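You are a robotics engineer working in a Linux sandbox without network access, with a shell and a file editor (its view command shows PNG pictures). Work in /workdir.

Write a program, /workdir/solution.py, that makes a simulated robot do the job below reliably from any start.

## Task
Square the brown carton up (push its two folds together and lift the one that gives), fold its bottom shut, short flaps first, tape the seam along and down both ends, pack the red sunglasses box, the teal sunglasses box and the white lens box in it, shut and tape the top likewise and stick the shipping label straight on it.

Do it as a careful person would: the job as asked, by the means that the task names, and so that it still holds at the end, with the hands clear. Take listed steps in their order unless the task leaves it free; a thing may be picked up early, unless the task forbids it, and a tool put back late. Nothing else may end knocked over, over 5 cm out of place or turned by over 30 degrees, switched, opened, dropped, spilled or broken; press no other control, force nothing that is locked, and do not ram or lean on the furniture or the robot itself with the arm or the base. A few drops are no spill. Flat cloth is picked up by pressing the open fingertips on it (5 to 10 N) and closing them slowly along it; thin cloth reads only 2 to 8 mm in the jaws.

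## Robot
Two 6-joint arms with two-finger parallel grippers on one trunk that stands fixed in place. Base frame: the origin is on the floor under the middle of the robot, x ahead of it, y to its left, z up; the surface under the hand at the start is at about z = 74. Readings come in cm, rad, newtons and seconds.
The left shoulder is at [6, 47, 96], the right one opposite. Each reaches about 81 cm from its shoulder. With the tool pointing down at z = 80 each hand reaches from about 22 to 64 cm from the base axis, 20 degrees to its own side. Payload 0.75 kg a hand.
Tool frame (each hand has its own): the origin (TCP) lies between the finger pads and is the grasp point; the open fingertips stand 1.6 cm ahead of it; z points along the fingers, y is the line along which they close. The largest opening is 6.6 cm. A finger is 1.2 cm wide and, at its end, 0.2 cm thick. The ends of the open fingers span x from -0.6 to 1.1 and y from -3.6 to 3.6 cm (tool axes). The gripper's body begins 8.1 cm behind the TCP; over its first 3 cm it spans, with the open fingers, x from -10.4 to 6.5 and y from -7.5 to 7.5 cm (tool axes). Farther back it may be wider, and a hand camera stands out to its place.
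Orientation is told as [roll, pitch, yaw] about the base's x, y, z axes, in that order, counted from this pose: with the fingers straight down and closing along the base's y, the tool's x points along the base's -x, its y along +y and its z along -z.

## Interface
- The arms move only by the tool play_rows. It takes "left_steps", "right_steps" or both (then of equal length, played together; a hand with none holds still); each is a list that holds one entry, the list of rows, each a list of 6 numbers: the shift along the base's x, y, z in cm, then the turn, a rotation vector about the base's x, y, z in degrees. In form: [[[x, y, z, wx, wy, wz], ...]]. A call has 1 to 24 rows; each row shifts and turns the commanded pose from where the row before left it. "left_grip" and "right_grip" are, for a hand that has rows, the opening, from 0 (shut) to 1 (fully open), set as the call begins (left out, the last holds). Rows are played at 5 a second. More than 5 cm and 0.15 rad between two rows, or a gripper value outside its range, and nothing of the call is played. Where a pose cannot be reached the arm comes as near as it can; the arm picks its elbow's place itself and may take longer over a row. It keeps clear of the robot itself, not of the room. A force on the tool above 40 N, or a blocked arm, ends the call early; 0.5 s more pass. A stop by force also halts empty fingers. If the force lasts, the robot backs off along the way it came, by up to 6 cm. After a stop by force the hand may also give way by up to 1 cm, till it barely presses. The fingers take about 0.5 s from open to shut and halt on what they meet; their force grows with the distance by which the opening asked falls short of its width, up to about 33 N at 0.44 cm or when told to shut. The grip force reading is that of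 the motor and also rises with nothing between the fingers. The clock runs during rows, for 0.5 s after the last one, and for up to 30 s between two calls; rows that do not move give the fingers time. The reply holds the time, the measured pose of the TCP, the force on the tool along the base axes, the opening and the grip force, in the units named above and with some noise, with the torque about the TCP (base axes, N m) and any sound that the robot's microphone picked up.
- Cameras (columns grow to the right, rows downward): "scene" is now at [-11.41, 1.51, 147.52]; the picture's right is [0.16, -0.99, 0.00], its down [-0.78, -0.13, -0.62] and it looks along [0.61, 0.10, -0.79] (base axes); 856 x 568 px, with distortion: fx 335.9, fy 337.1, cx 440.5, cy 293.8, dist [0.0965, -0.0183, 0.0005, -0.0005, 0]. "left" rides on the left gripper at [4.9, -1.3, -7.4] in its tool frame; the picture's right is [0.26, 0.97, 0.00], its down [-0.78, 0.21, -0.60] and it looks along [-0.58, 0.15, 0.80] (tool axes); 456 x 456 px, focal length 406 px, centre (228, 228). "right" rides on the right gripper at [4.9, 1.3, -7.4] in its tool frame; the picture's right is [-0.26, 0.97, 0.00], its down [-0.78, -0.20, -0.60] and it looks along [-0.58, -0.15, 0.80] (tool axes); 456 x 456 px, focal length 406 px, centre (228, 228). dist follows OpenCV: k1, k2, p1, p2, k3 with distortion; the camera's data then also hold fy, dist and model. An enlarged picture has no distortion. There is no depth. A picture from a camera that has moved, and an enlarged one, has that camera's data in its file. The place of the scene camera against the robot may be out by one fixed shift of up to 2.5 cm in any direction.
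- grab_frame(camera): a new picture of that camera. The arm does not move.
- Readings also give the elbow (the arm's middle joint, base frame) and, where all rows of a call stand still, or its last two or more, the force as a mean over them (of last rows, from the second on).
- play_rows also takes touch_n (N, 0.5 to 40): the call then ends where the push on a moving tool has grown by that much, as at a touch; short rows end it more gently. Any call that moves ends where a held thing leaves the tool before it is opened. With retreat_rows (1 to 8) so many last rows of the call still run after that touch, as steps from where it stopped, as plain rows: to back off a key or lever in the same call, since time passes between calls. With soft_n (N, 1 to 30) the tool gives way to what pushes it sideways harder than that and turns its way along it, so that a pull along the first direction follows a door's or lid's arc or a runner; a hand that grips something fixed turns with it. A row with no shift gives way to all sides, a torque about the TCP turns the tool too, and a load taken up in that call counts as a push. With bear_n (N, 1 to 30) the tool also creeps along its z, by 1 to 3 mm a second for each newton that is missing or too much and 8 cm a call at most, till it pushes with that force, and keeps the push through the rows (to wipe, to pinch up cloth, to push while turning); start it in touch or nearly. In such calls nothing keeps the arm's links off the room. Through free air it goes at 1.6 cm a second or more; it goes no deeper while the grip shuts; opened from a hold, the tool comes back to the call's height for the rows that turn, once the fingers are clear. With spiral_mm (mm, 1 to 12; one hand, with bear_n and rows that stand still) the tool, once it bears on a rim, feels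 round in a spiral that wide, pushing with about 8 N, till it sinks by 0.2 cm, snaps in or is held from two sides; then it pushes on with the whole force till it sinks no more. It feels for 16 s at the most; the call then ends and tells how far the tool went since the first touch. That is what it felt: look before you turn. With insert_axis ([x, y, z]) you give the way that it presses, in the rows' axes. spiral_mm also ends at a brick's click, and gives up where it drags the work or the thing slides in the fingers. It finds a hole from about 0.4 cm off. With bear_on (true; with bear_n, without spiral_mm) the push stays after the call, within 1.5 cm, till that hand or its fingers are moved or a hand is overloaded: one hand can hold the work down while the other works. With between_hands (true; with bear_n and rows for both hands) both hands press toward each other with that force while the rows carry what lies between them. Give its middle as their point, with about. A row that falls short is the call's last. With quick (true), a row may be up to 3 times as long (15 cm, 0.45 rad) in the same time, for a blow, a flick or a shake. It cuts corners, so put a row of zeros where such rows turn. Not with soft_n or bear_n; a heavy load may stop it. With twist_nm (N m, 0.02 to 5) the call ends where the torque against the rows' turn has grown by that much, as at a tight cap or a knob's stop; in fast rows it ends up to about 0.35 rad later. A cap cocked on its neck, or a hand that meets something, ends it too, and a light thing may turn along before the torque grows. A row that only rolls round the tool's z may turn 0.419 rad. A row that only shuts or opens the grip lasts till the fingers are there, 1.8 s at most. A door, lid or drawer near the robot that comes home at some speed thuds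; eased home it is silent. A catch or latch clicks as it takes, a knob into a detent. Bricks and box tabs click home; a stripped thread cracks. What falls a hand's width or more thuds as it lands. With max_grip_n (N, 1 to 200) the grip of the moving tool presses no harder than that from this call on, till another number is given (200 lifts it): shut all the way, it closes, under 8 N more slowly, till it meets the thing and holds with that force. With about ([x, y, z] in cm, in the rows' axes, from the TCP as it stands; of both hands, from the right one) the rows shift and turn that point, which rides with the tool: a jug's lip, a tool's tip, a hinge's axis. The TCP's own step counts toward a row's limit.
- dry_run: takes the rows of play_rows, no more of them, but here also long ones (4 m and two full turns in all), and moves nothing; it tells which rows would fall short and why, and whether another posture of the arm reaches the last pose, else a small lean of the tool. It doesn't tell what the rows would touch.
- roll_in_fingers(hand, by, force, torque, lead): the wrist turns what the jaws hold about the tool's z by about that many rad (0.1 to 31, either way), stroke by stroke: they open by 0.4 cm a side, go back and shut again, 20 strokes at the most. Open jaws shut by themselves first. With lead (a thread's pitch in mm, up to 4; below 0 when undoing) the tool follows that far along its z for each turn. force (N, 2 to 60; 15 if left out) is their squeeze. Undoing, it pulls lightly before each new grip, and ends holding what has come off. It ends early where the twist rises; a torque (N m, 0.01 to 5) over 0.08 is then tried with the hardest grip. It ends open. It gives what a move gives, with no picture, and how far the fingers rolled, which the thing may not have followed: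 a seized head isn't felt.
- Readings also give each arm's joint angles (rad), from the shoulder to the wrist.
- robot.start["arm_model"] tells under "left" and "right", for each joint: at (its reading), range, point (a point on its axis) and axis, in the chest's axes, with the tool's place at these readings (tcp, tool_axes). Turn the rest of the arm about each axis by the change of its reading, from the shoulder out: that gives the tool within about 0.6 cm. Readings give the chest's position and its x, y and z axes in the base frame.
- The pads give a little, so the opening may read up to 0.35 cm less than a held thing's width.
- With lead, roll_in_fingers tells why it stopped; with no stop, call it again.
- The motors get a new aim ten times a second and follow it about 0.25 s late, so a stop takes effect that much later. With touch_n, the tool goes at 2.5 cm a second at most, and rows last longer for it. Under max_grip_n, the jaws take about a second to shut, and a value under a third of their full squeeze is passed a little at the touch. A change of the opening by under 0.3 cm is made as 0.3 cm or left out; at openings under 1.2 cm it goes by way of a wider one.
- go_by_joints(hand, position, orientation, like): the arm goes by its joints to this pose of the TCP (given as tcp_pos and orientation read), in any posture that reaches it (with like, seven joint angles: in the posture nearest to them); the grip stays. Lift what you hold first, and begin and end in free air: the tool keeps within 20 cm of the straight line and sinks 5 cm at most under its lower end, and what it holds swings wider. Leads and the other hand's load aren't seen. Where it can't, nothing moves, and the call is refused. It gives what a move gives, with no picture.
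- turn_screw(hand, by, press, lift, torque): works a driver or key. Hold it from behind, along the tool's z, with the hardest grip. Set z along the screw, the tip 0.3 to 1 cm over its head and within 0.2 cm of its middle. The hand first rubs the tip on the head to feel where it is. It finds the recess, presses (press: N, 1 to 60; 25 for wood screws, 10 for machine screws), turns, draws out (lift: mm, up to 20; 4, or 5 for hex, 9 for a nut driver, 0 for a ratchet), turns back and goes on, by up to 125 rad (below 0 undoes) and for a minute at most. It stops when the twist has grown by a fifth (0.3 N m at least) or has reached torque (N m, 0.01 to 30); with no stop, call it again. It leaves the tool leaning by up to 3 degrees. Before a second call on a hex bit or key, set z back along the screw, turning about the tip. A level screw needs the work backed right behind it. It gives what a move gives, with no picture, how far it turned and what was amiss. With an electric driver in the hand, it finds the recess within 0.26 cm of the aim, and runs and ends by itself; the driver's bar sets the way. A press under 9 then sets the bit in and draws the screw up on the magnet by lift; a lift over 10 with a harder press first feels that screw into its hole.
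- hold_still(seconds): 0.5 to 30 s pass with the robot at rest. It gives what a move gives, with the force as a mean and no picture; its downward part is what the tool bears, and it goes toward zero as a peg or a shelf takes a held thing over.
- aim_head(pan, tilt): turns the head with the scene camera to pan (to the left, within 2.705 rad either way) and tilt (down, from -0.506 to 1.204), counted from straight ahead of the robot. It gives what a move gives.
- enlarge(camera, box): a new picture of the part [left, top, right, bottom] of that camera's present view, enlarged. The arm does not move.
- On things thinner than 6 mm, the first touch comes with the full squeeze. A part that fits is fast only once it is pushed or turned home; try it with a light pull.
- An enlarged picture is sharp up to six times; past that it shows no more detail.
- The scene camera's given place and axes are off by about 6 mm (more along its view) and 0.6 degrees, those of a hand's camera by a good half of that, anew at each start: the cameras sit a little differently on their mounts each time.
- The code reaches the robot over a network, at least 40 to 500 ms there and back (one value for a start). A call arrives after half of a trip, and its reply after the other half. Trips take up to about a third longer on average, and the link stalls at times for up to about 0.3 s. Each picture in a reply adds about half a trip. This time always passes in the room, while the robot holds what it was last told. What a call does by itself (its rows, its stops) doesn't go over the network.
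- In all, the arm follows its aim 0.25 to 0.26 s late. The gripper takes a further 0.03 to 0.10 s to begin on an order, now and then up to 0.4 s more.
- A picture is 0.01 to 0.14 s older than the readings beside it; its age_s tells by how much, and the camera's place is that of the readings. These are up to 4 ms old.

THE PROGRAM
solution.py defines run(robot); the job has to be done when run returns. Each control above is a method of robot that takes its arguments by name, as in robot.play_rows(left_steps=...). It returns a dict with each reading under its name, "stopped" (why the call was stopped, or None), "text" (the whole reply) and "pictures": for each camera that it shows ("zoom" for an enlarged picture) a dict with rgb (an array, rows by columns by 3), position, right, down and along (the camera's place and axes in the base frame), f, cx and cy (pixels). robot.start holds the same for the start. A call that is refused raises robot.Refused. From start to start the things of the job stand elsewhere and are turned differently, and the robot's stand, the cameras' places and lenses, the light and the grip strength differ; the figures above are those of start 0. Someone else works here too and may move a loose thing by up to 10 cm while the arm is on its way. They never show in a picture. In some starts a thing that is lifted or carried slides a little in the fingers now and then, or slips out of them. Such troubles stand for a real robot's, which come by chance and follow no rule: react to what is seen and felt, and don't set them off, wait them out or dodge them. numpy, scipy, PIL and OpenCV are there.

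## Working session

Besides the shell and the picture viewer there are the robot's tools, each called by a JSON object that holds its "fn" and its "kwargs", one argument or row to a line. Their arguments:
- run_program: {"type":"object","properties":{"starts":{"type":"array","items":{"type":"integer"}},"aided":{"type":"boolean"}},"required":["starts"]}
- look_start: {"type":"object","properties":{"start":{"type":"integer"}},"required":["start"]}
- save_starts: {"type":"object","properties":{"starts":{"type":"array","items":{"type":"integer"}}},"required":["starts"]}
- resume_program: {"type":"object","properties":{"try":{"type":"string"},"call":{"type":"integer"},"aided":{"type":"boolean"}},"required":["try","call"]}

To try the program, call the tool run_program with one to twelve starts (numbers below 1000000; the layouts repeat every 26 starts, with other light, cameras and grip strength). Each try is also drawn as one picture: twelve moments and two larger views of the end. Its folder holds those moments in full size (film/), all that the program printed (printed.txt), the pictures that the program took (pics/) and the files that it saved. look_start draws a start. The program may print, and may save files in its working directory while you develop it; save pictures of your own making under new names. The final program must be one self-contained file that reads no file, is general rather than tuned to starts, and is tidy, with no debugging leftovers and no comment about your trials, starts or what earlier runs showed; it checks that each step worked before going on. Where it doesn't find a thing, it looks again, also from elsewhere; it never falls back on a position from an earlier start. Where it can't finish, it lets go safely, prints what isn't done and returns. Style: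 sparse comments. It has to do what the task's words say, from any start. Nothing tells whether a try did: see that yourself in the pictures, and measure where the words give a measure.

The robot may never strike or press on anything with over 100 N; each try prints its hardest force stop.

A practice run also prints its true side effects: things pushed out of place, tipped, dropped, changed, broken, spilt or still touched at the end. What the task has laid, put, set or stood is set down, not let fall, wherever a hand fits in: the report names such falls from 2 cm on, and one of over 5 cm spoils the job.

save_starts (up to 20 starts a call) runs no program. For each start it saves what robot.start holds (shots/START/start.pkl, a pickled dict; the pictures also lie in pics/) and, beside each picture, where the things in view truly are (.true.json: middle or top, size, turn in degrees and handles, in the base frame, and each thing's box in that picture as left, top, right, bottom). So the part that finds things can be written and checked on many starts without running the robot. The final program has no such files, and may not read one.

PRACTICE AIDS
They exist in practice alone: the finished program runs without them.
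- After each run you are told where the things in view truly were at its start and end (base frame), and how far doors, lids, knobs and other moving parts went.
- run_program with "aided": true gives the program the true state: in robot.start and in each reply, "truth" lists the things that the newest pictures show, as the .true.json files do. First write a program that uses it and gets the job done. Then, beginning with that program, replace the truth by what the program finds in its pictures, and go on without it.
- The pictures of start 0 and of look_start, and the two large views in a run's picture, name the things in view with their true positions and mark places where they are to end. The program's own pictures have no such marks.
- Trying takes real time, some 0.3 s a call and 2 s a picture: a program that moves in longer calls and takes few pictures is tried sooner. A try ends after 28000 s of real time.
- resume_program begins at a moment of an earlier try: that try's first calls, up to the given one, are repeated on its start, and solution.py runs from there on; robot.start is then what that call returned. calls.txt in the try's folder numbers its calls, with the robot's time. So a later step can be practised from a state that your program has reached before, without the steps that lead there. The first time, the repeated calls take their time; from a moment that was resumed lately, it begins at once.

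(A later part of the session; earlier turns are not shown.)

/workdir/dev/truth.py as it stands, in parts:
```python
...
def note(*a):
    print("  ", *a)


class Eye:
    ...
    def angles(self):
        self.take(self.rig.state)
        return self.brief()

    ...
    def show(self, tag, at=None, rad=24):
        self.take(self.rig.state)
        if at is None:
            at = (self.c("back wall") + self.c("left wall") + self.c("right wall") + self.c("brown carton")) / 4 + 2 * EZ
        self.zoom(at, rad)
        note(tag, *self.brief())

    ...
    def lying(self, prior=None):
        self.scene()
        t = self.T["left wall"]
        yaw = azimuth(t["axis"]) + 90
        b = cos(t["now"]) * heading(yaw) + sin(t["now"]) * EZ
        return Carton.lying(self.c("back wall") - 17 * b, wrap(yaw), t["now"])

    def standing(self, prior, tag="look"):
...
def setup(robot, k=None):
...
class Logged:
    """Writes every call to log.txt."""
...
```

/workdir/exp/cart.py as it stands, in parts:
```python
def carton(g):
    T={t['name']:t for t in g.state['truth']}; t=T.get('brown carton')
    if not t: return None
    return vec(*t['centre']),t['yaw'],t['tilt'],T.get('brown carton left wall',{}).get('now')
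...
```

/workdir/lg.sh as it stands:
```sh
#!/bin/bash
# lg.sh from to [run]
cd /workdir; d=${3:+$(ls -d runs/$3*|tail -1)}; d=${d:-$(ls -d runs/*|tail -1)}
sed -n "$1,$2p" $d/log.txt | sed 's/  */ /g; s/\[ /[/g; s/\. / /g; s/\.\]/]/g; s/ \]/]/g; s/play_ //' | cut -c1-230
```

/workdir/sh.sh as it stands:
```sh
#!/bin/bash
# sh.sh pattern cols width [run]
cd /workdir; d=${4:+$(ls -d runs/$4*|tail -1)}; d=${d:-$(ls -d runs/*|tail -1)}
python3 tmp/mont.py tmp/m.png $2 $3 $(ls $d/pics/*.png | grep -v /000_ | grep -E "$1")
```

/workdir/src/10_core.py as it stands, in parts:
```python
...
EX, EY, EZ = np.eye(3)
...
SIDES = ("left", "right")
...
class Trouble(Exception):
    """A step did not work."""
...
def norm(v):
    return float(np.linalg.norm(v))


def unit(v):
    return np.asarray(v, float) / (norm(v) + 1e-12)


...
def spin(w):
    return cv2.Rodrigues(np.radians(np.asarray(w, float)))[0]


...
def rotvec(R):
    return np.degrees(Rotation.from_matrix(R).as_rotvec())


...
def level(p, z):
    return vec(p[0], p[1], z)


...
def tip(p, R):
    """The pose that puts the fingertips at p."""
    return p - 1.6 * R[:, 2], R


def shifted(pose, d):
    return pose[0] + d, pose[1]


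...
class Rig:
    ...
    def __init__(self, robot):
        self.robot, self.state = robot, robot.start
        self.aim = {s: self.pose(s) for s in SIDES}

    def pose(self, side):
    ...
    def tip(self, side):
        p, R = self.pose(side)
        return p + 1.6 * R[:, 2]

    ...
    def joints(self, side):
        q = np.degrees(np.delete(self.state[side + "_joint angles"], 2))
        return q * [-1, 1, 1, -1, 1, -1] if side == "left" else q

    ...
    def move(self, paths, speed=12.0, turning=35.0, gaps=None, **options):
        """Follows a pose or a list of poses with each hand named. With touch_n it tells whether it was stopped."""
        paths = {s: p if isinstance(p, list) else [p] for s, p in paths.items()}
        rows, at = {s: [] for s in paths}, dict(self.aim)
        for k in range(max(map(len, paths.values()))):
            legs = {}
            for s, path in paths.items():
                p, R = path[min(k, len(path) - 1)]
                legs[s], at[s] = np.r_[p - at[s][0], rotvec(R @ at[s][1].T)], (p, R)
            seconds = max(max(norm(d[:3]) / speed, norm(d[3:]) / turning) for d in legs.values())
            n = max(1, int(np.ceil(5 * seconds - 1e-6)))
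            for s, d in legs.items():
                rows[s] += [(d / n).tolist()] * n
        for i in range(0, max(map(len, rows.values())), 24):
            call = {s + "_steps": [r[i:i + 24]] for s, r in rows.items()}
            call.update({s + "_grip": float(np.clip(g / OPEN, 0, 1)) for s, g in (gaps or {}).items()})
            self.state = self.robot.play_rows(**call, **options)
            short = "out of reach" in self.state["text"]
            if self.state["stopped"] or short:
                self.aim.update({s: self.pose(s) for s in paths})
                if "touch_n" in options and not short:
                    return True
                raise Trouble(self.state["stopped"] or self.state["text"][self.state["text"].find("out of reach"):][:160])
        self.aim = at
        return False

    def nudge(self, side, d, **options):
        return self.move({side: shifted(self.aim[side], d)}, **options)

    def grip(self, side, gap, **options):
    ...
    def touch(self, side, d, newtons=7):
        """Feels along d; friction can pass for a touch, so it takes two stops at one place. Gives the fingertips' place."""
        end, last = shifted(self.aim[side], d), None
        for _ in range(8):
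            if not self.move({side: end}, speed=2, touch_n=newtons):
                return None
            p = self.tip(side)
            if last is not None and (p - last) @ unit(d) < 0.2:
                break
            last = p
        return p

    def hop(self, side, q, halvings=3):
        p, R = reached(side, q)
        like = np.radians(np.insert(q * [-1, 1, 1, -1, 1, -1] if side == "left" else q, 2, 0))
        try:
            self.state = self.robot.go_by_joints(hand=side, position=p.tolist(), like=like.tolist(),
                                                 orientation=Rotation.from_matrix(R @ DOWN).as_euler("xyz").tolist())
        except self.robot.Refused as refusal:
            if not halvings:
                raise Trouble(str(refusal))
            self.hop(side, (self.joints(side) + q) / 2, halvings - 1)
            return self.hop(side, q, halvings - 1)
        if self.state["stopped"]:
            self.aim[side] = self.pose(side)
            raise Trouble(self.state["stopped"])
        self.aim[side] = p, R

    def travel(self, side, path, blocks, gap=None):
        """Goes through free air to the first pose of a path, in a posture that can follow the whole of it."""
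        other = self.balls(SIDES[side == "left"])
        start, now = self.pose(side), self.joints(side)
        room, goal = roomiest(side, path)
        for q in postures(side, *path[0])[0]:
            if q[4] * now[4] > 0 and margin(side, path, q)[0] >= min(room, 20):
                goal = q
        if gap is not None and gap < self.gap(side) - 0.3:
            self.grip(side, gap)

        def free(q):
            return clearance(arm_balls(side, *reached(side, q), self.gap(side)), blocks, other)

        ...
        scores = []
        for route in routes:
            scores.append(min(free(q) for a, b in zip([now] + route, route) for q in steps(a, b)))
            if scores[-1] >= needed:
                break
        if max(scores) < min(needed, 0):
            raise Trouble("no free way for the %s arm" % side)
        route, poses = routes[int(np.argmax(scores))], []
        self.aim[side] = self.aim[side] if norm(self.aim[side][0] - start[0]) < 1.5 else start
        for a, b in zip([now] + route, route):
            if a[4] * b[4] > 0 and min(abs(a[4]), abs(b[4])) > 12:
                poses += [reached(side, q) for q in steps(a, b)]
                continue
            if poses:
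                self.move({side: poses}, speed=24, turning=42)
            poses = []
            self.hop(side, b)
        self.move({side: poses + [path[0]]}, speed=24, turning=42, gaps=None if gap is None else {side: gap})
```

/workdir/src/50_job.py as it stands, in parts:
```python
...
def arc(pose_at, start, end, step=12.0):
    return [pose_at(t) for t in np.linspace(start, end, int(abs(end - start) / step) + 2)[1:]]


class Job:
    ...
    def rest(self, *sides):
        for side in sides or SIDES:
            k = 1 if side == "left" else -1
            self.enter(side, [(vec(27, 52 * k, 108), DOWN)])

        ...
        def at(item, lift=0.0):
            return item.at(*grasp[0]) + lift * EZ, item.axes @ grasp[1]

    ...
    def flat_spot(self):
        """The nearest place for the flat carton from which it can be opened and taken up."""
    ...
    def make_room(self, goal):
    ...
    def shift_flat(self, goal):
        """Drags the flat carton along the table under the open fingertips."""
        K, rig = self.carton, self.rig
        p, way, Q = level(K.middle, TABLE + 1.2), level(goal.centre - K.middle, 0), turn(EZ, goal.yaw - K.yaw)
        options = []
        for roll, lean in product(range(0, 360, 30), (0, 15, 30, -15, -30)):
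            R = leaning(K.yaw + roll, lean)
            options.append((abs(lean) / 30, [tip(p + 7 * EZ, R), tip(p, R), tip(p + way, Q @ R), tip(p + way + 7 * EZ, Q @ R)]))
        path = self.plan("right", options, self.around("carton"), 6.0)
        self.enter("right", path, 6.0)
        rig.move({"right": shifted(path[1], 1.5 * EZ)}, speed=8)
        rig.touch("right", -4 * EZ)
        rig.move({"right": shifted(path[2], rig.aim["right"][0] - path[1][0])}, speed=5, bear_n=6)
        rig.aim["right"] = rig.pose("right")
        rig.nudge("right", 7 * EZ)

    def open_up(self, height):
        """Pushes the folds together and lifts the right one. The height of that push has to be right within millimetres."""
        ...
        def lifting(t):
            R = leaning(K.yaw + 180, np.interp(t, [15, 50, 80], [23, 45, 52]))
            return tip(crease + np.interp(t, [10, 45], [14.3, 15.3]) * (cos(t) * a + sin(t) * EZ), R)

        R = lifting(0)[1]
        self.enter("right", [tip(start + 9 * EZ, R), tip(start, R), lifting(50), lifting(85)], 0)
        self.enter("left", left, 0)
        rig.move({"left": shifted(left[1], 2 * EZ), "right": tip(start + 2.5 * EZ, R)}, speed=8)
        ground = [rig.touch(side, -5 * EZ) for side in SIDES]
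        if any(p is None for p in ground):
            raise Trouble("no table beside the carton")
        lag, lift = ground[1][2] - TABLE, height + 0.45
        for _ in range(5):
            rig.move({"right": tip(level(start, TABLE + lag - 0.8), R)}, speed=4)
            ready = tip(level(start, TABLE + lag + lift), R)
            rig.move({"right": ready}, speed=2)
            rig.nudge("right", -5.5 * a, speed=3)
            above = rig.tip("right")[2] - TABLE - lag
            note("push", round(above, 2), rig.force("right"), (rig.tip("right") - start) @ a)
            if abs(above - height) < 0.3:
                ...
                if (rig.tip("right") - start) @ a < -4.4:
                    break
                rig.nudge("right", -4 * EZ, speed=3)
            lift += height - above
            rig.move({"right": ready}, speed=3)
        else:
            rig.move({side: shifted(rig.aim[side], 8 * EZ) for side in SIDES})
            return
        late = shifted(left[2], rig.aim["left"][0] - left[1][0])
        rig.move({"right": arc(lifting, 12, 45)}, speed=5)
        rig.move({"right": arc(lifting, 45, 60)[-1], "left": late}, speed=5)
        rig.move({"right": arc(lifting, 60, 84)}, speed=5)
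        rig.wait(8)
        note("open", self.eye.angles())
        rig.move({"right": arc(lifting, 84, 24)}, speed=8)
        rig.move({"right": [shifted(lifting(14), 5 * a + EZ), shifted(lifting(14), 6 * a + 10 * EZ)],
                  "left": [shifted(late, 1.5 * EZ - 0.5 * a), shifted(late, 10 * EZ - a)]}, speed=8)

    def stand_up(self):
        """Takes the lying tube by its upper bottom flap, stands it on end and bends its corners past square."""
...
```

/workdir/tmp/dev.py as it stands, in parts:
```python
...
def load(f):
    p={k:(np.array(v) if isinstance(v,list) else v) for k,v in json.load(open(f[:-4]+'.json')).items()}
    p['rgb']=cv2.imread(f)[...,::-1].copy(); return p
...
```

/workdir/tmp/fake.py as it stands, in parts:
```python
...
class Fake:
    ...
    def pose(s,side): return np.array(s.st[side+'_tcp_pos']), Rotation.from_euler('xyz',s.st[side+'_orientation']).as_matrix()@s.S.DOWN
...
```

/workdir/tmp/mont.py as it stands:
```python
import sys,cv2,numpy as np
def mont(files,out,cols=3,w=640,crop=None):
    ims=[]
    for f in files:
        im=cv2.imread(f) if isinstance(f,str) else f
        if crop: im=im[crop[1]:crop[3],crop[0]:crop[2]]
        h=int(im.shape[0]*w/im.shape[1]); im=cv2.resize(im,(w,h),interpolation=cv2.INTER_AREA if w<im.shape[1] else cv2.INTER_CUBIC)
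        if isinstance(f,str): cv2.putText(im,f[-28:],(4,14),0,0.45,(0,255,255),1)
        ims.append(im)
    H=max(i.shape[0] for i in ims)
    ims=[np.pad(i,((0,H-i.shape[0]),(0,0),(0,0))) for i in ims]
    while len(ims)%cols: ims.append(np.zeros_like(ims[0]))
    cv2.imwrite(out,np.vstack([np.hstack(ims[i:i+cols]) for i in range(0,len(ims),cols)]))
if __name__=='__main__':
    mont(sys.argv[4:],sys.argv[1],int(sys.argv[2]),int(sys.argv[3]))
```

{"fn": "resume_program", "kwargs": {
  "try": "037_start1",
  "call": 24,
  "aided": true
}}

```text
start 1: the program crashed; ended at 67 s after 11 calls; force stops 0; side effects: none; picture: runs/038_start1/film.png
truly, at the start (base frame, cm): brown carton middle [34.7, -12.3, 74.2], turned -76.0 degrees; red sunglasses box middle [41.1, 8.3, 76.1], turned 13.0 degrees; brown carton inside top [30.4, -13.4, 82.8], turned -76.0 degrees; teal sunglasses box middle [43.6, 19.9, 76.1], turned 9.0 degrees; white lens box middle [59.5, 5.6, 76.0], turned -164.0 degrees; shipping label middle [58.3, 22.5, 81.5], turned -93.0 degrees; brown carton left wall middle [33.9, -8.9, 74.9], turned to 2.0 degrees (shut 90.0, open 0.0); brown carton left bottom flap middle [25.2, -11.1, 74.9], turned to 0.0 degrees (shut 90.0, open 0.0); brown carton front bottom flap middle [25.6, -14.6, 74.2], turned to 0.0 degrees (shut 90.0, open 0.0); brown carton left top flap middle [42.6, -6.7, 74.9], turned to 0.0 degrees (shut 90.0, open 0.0); brown carton back wall middle [39.0, -28.7, 75.2], turned to 178.0 degrees (shut 90.0, open 0.0); brown carton back bottom flap middle [29.9, -31.1, 75.2], turned to 0.0 degrees (shut 90.0, open 0.0); brown carton front top flap middle [43.8, -10.0, 74.2], turned to 0.0 degrees (shut 90.0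, open 0.0); brown carton back top flap middle [48.1, -26.4, 75.2], turned to 0.0 degrees (shut 90.0, open 0.0); label feeder middle [60.9, 22.4, 77.7], turned -93.0 degrees
truly, at the end (base frame, cm): brown carton middle [41.0, -12.5, 74.2], turned -72.0 degrees; red sunglasses box middle [34.5, 27.9, 76.1], turned 16.0 degrees; brown carton inside top [36.8, -13.9, 82.8], turned -72.0 degrees; teal sunglasses box middle [43.6, 19.9, 76.1], turned 9.0 degrees; white lens box middle [59.5, 5.6, 76.0], turned -164.0 degrees; shipping label middle [58.3, 22.5, 81.5], turned -93.0 degrees; brown carton right wall middle [47.5, -32.0, 74.5], turned to 2.0 degrees (shut 90.0, open 0.0); brown carton left wall middle [39.9, -9.2, 74.9], turned to 2.0 degrees (shut 90.0, open 0.0); red tape gun middle [45.8, -54.4, 76.9], turned 7.0 degrees; brown carton left bottom flap middle [31.4, -12.0, 74.9], turned to 0.0 degrees (shut 90.0, open 0.0); brown carton right bottom flap middle [39.0, -34.8, 74.5], turned to -0.0 degrees (shut 90.0, open 0.0); brown carton back wall middle [46.4, -28.6, 75.2], turned to 178.0 degrees (shut 90.0, open 0.0); brown carton right top flap middle [56.0, -29.1, 74.5], turned to -0.0 degrees (shut 90.0, open 0.0); brown carton left top flap middle [48.4, -6.3, 74.9], turned to 0.0 degrees (shut 90.0, open 0.0); brown carton front bottom flap middle [32.1, -15.5, 74.2], turned to 0.0 degrees (shut 90.0, open 0.0); brown carton back bottom flap middle [37.5, -31.6, 75.2], turned to 0.0 degrees (shut 90.0, open 0.0)
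truly, parts that move: brown carton left wall turns from 90 (shut) to 0 (open) degrees: 2 at the start, 2 to 2 on the way, 2 at the end; brown carton left bottom flap turns from 90 (shut) to 0 (open) degrees: 0 at the start, 0 to 0 on the way, 0 at the end; brown carton front bottom flap turns from 90 (shut) to 0 (open) degrees: 0 at the start, 0 to 0 on the way, 0 at the end; brown carton left top flap turns from 90 (shut) to 0 (open) degrees: 0 at the start, 0 to 0 on the way, 0 at the end; brown carton back wall turns from 90 (shut) to 0 (open) degrees: 178 at the start, 178 to 178 on the way, 178 at the end; brown carton back bottom flap turns from 90 (shut) to 0 (open) degrees: 0 at the start, 0 to 0 on the way, 0 at the end; brown carton front top flap turns from 90 (shut) to 0 (open) degrees: 0 at the start, 0 to 0 on the way, 0 at the end; brown carton back top flap turns from 90 (shut) to 0 (open) degrees: 0 at the start, 0 to 0.4 on the way, 0.4 at the end
layout 1 ['red', 'teal', 'white', 'gun']
[ 46.22 -20.67  81.51] [ 33.12  36.9   83.02   0.17  62.11 108.58]
   plan left 2.0 
Traceback (most recent call last):
  File "solution.py", line 831, in run
    j.open_up(0.42); j.carton = j.eye.lying(); j.eye.show("lying")
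    ~~~~~~~~~^^^^^^
  File "solution.py", line 635, in open_up
    raise Trouble("no table beside the carton")
<run_path>.Trouble: no table beside the carton
```

```bash
cd /workdir && ./lg.sh 1 60
```

```text
1 grab_ {'camera': 'scene'} 
2 grab_ {'camera': 'scene'} 
3 {'right_grip': 0.0} R d[0 0 0] tip[46.2 -20.7 80] F[0 -1 -2] g0.0 
4 {'right_grip': 0.0} R d[2.5 -19.9 2.5] tip[48.9 -39.8 83.2] F[5 -0 -1] g0.0 
5 {'right_grip': 0.0} R d[-0.2 -2.3 0.5] tip[48.8 -41.8 83.7] F[5 -0 -0] g0.0 
6 {'left_grip': 0.0} L d[0 0 0] tip[27.2 51.9 106.7] F[-0 -0 0] g0.0 
7 {'left_grip': 0.0} L d[6.9 -51.9 -24.9] tip[34.3 -0.1 81.7] F[-2 3 1] g0.0 
8 L d[0 0 -6] tip[34.4 -0.5 76] F[1 -1 1] g0.0 R d[0 0 -6.5] tip[49.1 -42 78.8] F[1 0 0] g0.0 
9 {'touch_n': 7} L d[0 0 -5] tip[34.3 -0.4 74.3] F[-0 -4 2] g0.0 STOP stopped in row 7 (left hand): the force on the tool changed by as much as was asked; the commanded pose now lies on the row's line, as far along as the tool got
10 {'touch_n': 7} L d[0 -0.3 -3.3] tip[34.4 -0.6 74.3] F[-2 1 4] g0.0 STOP stopped in row 5 (left hand): the force on the tool changed by as much as was asked; the commanded pose now lies on the row's line, as far along as the too
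11 {'touch_n': 7} R d[0 0 -5] tip[49.3 -41.9 74.5] F[0 0 1] g0.0 
```

```bash
cd /workdir && head -3 runs/038_start1/calls.txt; tail -2 runs/038_start1/calls.txt; python3 - <<'EOF'
s=open('src/10_core.py').read()
old=s[s.index("            short = \"out of reach\""):s.index("        self.aim = at\n")]
new='''            short = "out of reach" in self.state["text"]
            if self.state["stopped"] and "touch_n" in options and not short:
                for s in paths:
                    (p, R), (q, S) = self.aim[s], at[s]
                    t = (self.pose(s)[0] - p) @ (q - p) / (norm(q - p) ** 2 + 1e-9)
                    self.aim[s] = p + t * (q - p), spin(t * rotvec(S @ R.T)) @ R
                return True
            if self.state["stopped"] or short:
                self.aim.update({s: self.pose(s) for s in paths})
                self.lost.update(paths)
                raise Trouble(self.state["stopped"] or "a pose is out of reach")
'''
s=s.replace(old,new)
s=s.replace('''        self.aim = at
        return False''','''        self.aim = at
        if "bear_n" in options:
            self.aim.update({s: self.pose(s) for s in paths})
            self.lost.update(paths)
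        return False''')
s=s.replace('''        self.aim = {s: self.pose(s) for s in SIDES}
''','''        self.aim, self.lost = {s: self.pose(s) for s in SIDES}, set()
''')
old=s[s.index("        end, last = shifted(self.aim[side], d), None"):s.index("    def hop(")]
new='''        end, way, last = self.tip(side) + d, unit(d), None
        for _ in range(12):
            left = (end - self.tip(side)) @ way
            if left < 0.1:
                return None
            if self.nudge(side, (left + 0.6) * way, speed=2, touch_n=newtons):
                if last is not None and (self.tip(side) - last) @ way < 0.2:
                    break
                last = self.tip(side)
        return self.tip(side)

'''
s=s.replace(old,new)
s=s.replace('''        self.aim[side] = self.aim[side] if norm(self.aim[side][0] - start[0]) < 1.5 else start
''','')
s=s.replace('''        start, now = self.pose(side), self.joints(side)
''','''        now = self.joints(side)
''')
s=s.replace('''gaps=None if gap is None else {side: gap})''','''gaps=None if gap is None else {side: gap})
        if side in self.lost and free(goal) > 1.5:
            self.hop(side, goal)''')
s=s.replace('''            raise Trouble(self.state["stopped"])
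        self.aim[side] = p, R
''','''            raise Trouble(self.state["stopped"])
        self.aim[side] = p, R
        self.lost.discard(side)
''')
open('src/10_core.py','w').write(s)
s=open('src/50_job.py').read()
s=s.replace('''        rig.aim["right"] = rig.pose("right")
''','')
open('src/50_job.py','w').write(s)
s=open('dev/truth.py').read()
s+='''

def mark(j, tag):
    """A point to resume from."""
    import pickle
    def flat(o):
        return ("obj", type(o).__name__, o.__dict__) if isinstance(o, (Item, Carton)) else {k: flat(v) for k, v in o.items()} if isinstance(o, dict) else o
    n = j.rig.robot.n + globals().get("BASE", 0)
    keep = {"job": flat({k: v for k, v in j.__dict__.items() if k not in ("rig", "eye")}), "aim": j.rig.aim, "lost": j.rig.lost, "n": n,
            "eye": flat({k: v for k, v in j.eye.__dict__.items() if k in ("T", "shift", "mounts", "view")})}
    pickle.dump(keep, open("mark_%s.pkl" % tag, "wb"))
    print("MARK", tag, n)
    j.rig.robot.f.write("MARK %s\\n" % tag)


def resumed(robot):
    import pickle, base64
    global BASE
    def back(o):
        if isinstance(o, tuple) and len(o) == 3 and isinstance(o[0], str) and o[0] == "obj":
            x = object.__new__(globals()[o[1]]); x.__dict__.update(o[2]); return x
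        return {k: back(v) for k, v in o.items()} if isinstance(o, dict) else o
    keep = pickle.loads(base64.b64decode(STATE))
    j = Job(Logged(robot))
    j.__dict__.update(back(keep["job"])); j.eye.__dict__.update(back(keep["eye"]))
    j.rig.aim, j.rig.lost, BASE = keep["aim"], keep["lost"], keep["n"]
    return j
'''
open('dev/truth.py','w').write(s)
EOF
cat > b.sh <<'EOF'
#!/bin/bash
# b.sh [-r run mark] files...
cd /workdir
if [ "$1" = "-r" ]; then f=$(ls -d runs/$2*|tail -1)/mark_$3.pkl; shift 3; fi
cat src/[0-9]*.py $@ > solution.py
if [ -n "$f" ]; then echo "STATE = '$(base64 -w0 $f)'" >> solution.py; python3 -c "import pickle;print('resume','$f'.split('/')[1],pickle.load(open('$f','rb'))['n'])"; fi
python3 -m py_compile solution.py
EOF
cat > dev/t1.py <<'EOF'


def run(robot):
    j = setup(robot)
    goal = j.flat_spot(); print(j.carton.middle, j.carton.yaw, "->", goal.centre, goal.yaw)
    j.make_room(goal); j.rest("left"); mark(j, "room")
    if norm(level(goal.centre - j.carton.middle, 0)) > 1:
        j.shift_flat(goal); j.carton = j.eye.lying(); print("shifted", j.carton.middle, j.carton.yaw)
    mark(j, "flat")
    j.open_up(0.42); j.carton = j.eye.lying(); j.eye.show("lying")
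    j.rest("left"); mark(j, "lying")
    j.stand_up()
    j.rest(); j.carton = j.eye.standing(j.carton); mark(j, "standing")
EOF
./b.sh dev/truth.py dev/t1.py
```

```text
1 0.1 s grab_frame
2 3.9 s play_rows
3 7.7 s play_rows
34 64.0 s play_rows
35 67.2 s play_rows
```

{"fn": "run_program", "kwargs": {
  "starts": [1],
  "aided": true
}}

```text
start 1: the program crashed; ended at 153 s after 72 calls; force stops 1, the hardest at 47 N; side effects: none; picture: runs/039_start1/film.png
truly, at the start (base frame, cm): brown carton middle [34.7, -12.3, 74.2], turned -76.0 degrees; red sunglasses box middle [41.1, 8.3, 76.1], turned 13.0 degrees; brown carton inside top [30.4, -13.4, 82.8], turned -76.0 degrees; teal sunglasses box middle [43.6, 19.9, 76.1], turned 9.0 degrees; white lens box middle [59.5, 5.6, 76.0], turned -164.0 degrees; shipping label middle [58.3, 22.5, 81.5], turned -93.0 degrees; brown carton left wall middle [33.9, -8.9, 74.9], turned to 2.0 degrees (shut 90.0, open 0.0); brown carton left bottom flap middle [25.2, -11.1, 74.9], turned to 0.0 degrees (shut 90.0, open 0.0); brown carton front bottom flap middle [25.6, -14.6, 74.2], turned to 0.0 degrees (shut 90.0, open 0.0); brown carton left top flap middle [42.6, -6.7, 74.9], turned to 0.0 degrees (shut 90.0, open 0.0); brown carton back wall middle [39.0, -28.7, 75.2], turned to 178.0 degrees (shut 90.0, open 0.0); brown carton back bottom flap middle [29.9, -31.1, 75.2], turned to 0.0 degrees (shut 90.0, open 0.0); brown carton front top flap middle [43.8, -10.0, 74.2], turned to 0.0 degrees (shut 90.0, open 0.0); brown carton back top flap middle [48.1, -26.4, 75.2], turned to 0.0 degrees (shut 90.0, open 0.0); label feeder middle [60.9, 22.4, 77.7], turned -93.0 degrees
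truly, at the end (base frame, cm): brown carton middle [43.1, -10.6, 74.2], turned -81.0 degrees; red sunglasses box middle [34.4, 28.0, 76.1], turned 16.0 degrees; brown carton inside top [38.7, -11.3, 82.8], turned -81.0 degrees; teal sunglasses box middle [43.6, 19.9, 76.1], turned 9.0 degrees; white lens box middle [59.5, 5.6, 76.0], turned -164.0 degrees; shipping label middle [58.3, 22.5, 81.5], turned -93.0 degrees; brown carton back bottom flap middle [36.3, -28.8, 75.2], turned to 0.1 degrees (shut 90.0, open 0.0); brown carton right bottom flap middle [37.3, -32.2, 74.5], turned to -0.0 degrees (shut 90.0, open 0.0); brown carton front bottom flap middle [33.8, -12.0, 74.2], turned to 0.0 degrees (shut 90.0, open 0.0); brown carton back wall middle [45.6, -27.4, 75.2], turned to 178.0 degrees (shut 90.0, open 0.0); brown carton left bottom flap middle [33.6, -8.5, 74.9], turned to 0.0 degrees (shut 90.0, open 0.0); brown carton left wall middle [42.5, -7.1, 74.9], turned to 2.0 degrees (shut 90.0, open 0.0); brown carton back top flap middle [54.9, -26.0, 75.2], turned to 0.1 degrees (shut 90.0, open 0.0); brown carton front top flap middle [52.3, -9.2, 74.2], turned to 0.0 degrees (shut 90.0, open 0.0); brown carton left top flap middle [51.4, -5.8, 74.9], turned to 0.0 degrees (shut 90.0, open 0.0); red tape gun middle [45.8, -54.4, 76.9], turned 7.0 degrees
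truly, parts that move: brown carton left wall turns from 90 (shut) to 0 (open) degrees: 2 at the start, 2 to 15.6 on the way, 2 at the end; brown carton left bottom flap turns from 90 (shut) to 0 (open) degrees: 0 at the start, 0 to 0 on the way, 0 at the end; brown carton front bottom flap turns from 90 (shut) to 0 (open) degrees: 0 at the start, 0 to 0 on the way, 0 at the end; brown carton left top flap turns from 90 (shut) to 0 (open) degrees: 0 at the start, 0 to 0 on the way, 0 at the end; brown carton back wall turns from 90 (shut) to 0 (open) degrees: 178 at the start, 164.4 to 178 on the way, 178 at the end; brown carton back bottom flap turns from 90 (shut) to 0 (open) degrees: 0 at the start, 0 to 0.1 on the way, 0.1 at the end; brown carton front top flap turns from 90 (shut) to 0 (open) degrees: 0 at the start, 0 to 0 on the way, 0 at the end; brown carton back top flap turns from 90 (shut) to 0 (open) degrees: 0 at the start, 0 to 0.1 on the way, 0.1 at the end
layout 1 ['red', 'teal', 'white', 'gun', 'feeder']
[ 36.88 -20.47  74.66] -75.54757174890702 -> [ 46.88 -20.47  74.65] -75.54757174890702
   park red 1.78 [34.5 28.  76.1] 15.0
   take red [ 0.02 -0.04 -0.1 ] [0.4 0.1 1.5]
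   gap 5.37
MARK room 16
   plan right 2.0 
shifted [ 44.61 -20.29  74.66] -81.9509382983255
MARK flat 24
   plan left 2.0 
   push 0.21 [  4.3 -16.3  -1.3] -3.2639797286057104
   lift [  1.6 -12.   -0.3] -3.8189307106332038 ({'leftwall': 14}, [43.5, -10.0, 74.3], -83.0, 0)
   push 0.36 [  6.  -18.   -1.6] -3.138435229840806
   lift [  2.6 -12.5  -1.4] -3.6349240314769387 ({'leftwall': 15}, [43.3, -10.2, 74.3], -82.0, 0)
   push 0.35 [  5.9 -16.3  -2.3] -3.1824870811683734
   lift [  2.1 -11.8  -0.9] -3.734027728606823 ({'leftwall': 16}, [43.3, -10.2, 74.3], -83.0, 0)
   push 0.52 [  5.1 -16.4  -1.7] -3.2079827558088603
   lift [ 1.6  1.1 -1.4] -5.314325448224394 ({'leftwall': 2}, [43.1, -10.5, 74.3], -82.0, 0)
   open ({'leftwall': 2}, [43.1, -10.6, 74.3], -81.0, 1)
   lying {'leftwall': 2} [43.1, -10.6, 74.2] -81.0 0
MARK lying 67
   plan right 0.95 (68, 30, -1)
Traceback (most recent call last):
  File "solution.py", line 874, in run
    j.stand_up()
    ~~~~~~~~~~^^
  File "solution.py", line 690, in stand_up
    rig.move({"right": path[1:3]}, speed=7)
    ~~~~~~~~^^^^^^^^^^^^^^^^^^^^^^^^^^^^^^^
  File "solution.py", line 269, in move
    raise Trouble(self.state["stopped"] or "a pose is out of reach")
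<run_path>.Trouble: stopped in row 6 (right hand): the force on the tool passed its limit at 47 N (the readings are from after the stop); the commanded pose is now the measured one
```

```bash
cd /workdir && python3 - <<'EOF'
s=open('src/50_job.py').read()
old=s[s.index("        lag, lift = ground[1][2]"):s.index("        late = shifted(left[2]")]
new='''        floor, lift = ground[1][2], height + 0.45

        def lag():
            return (rig.pose("right")[0] - rig.aim["right"][0]) @ a

        for _ in range(6):
            ready = tip(level(start, floor + lift), R)
            rig.move({"right": [tip(level(start, floor - 0.8), R), ready]}, speed=2)
            rig.nudge("right", -5.5 * a, speed=3)
            pushed, above = rig.aim["right"], rig.tip("right")[2] - floor
            note("push", round(above, 2), round(lag(), 2))
            if abs(above - height) < 0.2 and lag() > 1.0:
                rig.move({"right": [shifted(pushed, 4 * EZ), lifting(25), lifting(35)]}, speed=3)
                note("lift", round(lag(), 2), self.eye.angles())
                if lag() < 2.2:
                    break
                rig.move({"right": [lifting(25), shifted(pushed, 4 * EZ), pushed]}, speed=3)
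                height += 0.12
            lift += np.clip(height - above, -0.6, 0.6)
            rig.move({"right": ready}, speed=3)
        else:
            rig.move({side: shifted(rig.aim[side], 8 * EZ) for side in SIDES})
            return
'''
s=s.replace(old,new).replace('''        rig.move({"right": arc(lifting, 12, 45)}, speed=5)
        rig.move({"right": arc(lifting, 45, 60)[-1], "left": late}, speed=5)''','''        rig.move({"right": lifting(48)}, speed=5)
        rig.move({"right": lifting(60), "left": late}, speed=5)''')
open('src/50_job.py','w').write(s)
EOF
cat > dev/t2.py <<'EOF'


def run(robot):
    j = resumed(robot)
    j.open_up(0.33); j.carton = j.eye.lying(); j.eye.show("lying")
    j.rest("left"); mark(j, "lying")
    assert j.carton.corner > 10
    j.stand_up()
    j.rest(); j.carton = j.eye.standing(j.carton); mark(j, "standing")
EOF
./b.sh -r 039 flat dev/truth.py dev/t2.py
```

```text
resume 039_start1 24
```

{"fn": "resume_program", "kwargs": {
  "try": "039_start1",
  "call": 24,
  "aided": true
}}

```text
start 1: the program ran to its end; ended at 166 s after 47 calls; force stops 0; side effects: none; picture: runs/040_start1/film.png
truly, at the start (base frame, cm): brown carton middle [34.7, -12.3, 74.2], turned -76.0 degrees; red sunglasses box middle [41.1, 8.3, 76.1], turned 13.0 degrees; brown carton inside top [30.4, -13.4, 82.8], turned -76.0 degrees; teal sunglasses box middle [43.6, 19.9, 76.1], turned 9.0 degrees; white lens box middle [59.5, 5.6, 76.0], turned -164.0 degrees; shipping label middle [58.3, 22.5, 81.5], turned -93.0 degrees; brown carton left wall middle [33.9, -8.9, 74.9], turned to 2.0 degrees (shut 90.0, open 0.0); brown carton left bottom flap middle [25.2, -11.1, 74.9], turned to 0.0 degrees (shut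 90.0, open 0.0); brown carton front bottom flap middle [25.6, -14.6, 74.2], turned to 0.0 degrees (shut 90.0, open 0.0); brown carton left top flap middle [42.6, -6.7, 74.9], turned to 0.0 degrees (shut 90.0, open 0.0); brown carton back wall middle [39.0, -28.7, 75.2], turned to 178.0 degrees (shut 90.0, open 0.0); brown carton back bottom flap middle [29.9, -31.1, 75.2], turned to 0.0 degrees (shut 90.0, open 0.0); brown carton front top flap middle [43.8, -10.0, 74.2], turned to 0.0 degrees (shut 90.0, open 0.0); brown carton back top flap middle [48.1, -26.4, 75.2], turned to 0.0 degrees (shut 90.0, open 0.0); label feeder middle [60.9, 22.4, 77.7], turned -93.0 degrees
truly, at the end (base frame, cm): brown carton middle [32.8, -11.7, 87.6], turned -85.0 degrees; red sunglasses box middle [34.4, 28.0, 76.1], turned 16.0 degrees; brown carton inside top [41.4, -10.9, 92.1], turned -85.0 degrees; teal sunglasses box middle [43.6, 19.9, 76.1], turned 9.0 degrees; white lens box middle [59.5, 5.6, 76.0], turned -164.0 degrees; shipping label middle [58.3, 22.5, 81.5], turned -93.0 degrees; brown carton right bottom flap middle [42.6, -24.1, 96.6], turned to -1.1 degrees (shut 90.0, open 0.0); red tape gun middle [45.8, -54.4, 76.9], turned 7.0 degrees; brown carton right wall middle [42.6, -24.0, 87.6], turned to 83.2 degrees (shut 90.0, open 0.0); brown carton front bottom flap middle [32.8, -11.7, 97.0], turned to 0.0 degrees (shut 90.0, open 0.0); brown carton right top flap middle [42.6, -24.0, 78.7], turned to -0.8 degrees (shut 90.0, open 0.0)
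truly, parts that move: brown carton left wall turns from 90 (shut) to 0 (open) degrees: 2 at the start, 2 to 123.5 on the way, 83.2 at the end; brown carton left bottom flap turns from 90 (shut) to 0 (open) degrees: 0 at the start, -4.1 to 1.9 on the way, -1.4 at the end; brown carton front bottom flap turns from 90 (shut) to 0 (open) degrees: 0 at the start, 0 to 0 on the way, 0 at the end; brown carton left top flap turns from 90 (shut) to 0 (open) degrees: 0 at the start, -1 to 0 on the way, -1 at the end; brown carton back wall turns from 90 (shut) to 0 (open) degrees: 178 at the start, 56.5 to 178 on the way, 96.8 at the end; brown carton back bottom flap turns from 90 (shut) to 0 (open) degrees: 0 at the start, -7.2 to 11 on the way, 1 at the end; brown carton front top flap turns from 90 (shut) to 0 (open) degrees: 0 at the start, -0.9 to 1.4 on the way, 1.1 at the end; brown carton back top flap turns from 90 (shut) to 0 (open) degrees: 0 at the start, -5 to 4.9 on the way, 0.1 at the end
   plan left 2.0 
   push 0.01 2.12
   push 0.43 2.21
   lift 0.83 ({'leftwall': 30}, [43.2, -10.1, 74.3], -83.0, 0)
   open ({'leftwall': 79}, [43.3, -10.2, 74.4], -83.0, 1)
   lying {'leftwall': 24} [42.7, -10.5, 74.2] -82.0 0
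MARK lying 51
   plan right 1.35 (28, 45, 1)
   before pinch {'leftwall': 22} [42.9, -9.9, 74.2] -78.0 0
   pinch 0.27 ({'backB': -7, 'leftwall': 2}, [42.4, -8.7, 78.2], -78.0, 18)
   hanging {'leftwall': 33} [40.2, 1.9, 95.0] -87.0 89
   standing {'backB': 3, 'backT': 2, 'leftwall': 33} [41.1, 1.7, 90.4] -87.0 89
   plan left 2.0 
   sheared {'backB': 11, 'backT': -5, 'leftB': -4, 'leftwall': 124} [37.6, -22.3, 88.9] -87.0 94
   look {'backB': 11, 'backT': -5, 'leftB': -4, 'leftwall': 124} [32.8, -11.7, 87.6] -85.0 90
MARK standing 71
```

```bash
cd /workdir && ./sh.sh zoom 3 560 && ./lg.sh 27 47
```

```text
27 L d[-1.6 0.9 0.4] tip[27.5 51.8 107.3] F[3 0 2] g0.0 
MARK lying
28 {'right_grip': 0.83} R d[-17 20.5 -1] tip[29.6 -22.9 87.9] F[2 0 -3] g5.5 
29 R d[4.5 0.6 -7] tip[33.6 -22.3 81.4] F[-3 -1 2] g5.5 
30 enlar {'camera': 'scene'} 
31 {'right_grip': 0.0, 'max_grip_n': 200} R d[0 0 2.5] tip[33.9 -22.2 83.2] F[1 2 -4] g0.3 
32 R d[16.9 14.4 23.1] tip[50.1 -8.1 105.6] F[-5 -3 -4] g0.3 
33 enlar {'camera': 'scene'} 
34 R d[0 0 -8.5] tip[50.6 -8.4 100.7] F[3 -1 29] g0.3 
35 enlar {'camera': 'scene'} 
36 {'left_grip': 0.0} L d[20 -32.8 0.1] tip[46.8 18.8 107.3] F[-5 2 -2] g0.0 
37 {'left_grip': 0.0} L d[-0.7 -6.8 -1.7] tip[46.3 11.6 105.6] F[-5 3 -2] g0.0 
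38 L d[-9.7 -13.1 -9] tip[36.9 -1.3 96.7] F[-2 6 1] g0.0 
39 L d[2.4 -7.4 0] tip[39.3 -8.9 96.4] F[-7 8 -1] g0.0 
40 hold_ {'seconds': 10} L d[0 0 0] tip[39.3 -9 96.5] F[-3 4 0] g0.0 R d[0 0 0] tip[50.8 -8.6 100.8] F[4 -2 26] g0.3 
41 enlar {'camera': 'scene'} 
42 L d[-2.5 8.5 9] tip[36.9 -1 103.4] F[-0 1 -1] g0.0 
43 {'right_grip': 0.45} R d[0 0 0.8] tip[50.3 -8.3 100.8] F[-3 -3 16] g3.0 
44 R d[0 0 8] tip[50.1 -8.1 105.9] F[-5 -3 -2] g3.0 
45 L d[-9.5 51.6 1.7] tip[27.7 51.9 107.1] F[4 1 1] g0.0 
46 R d[-22.9 -43 0.7] tip[27.5 -52 106.9] F[3 -1 2] g3.0 
```

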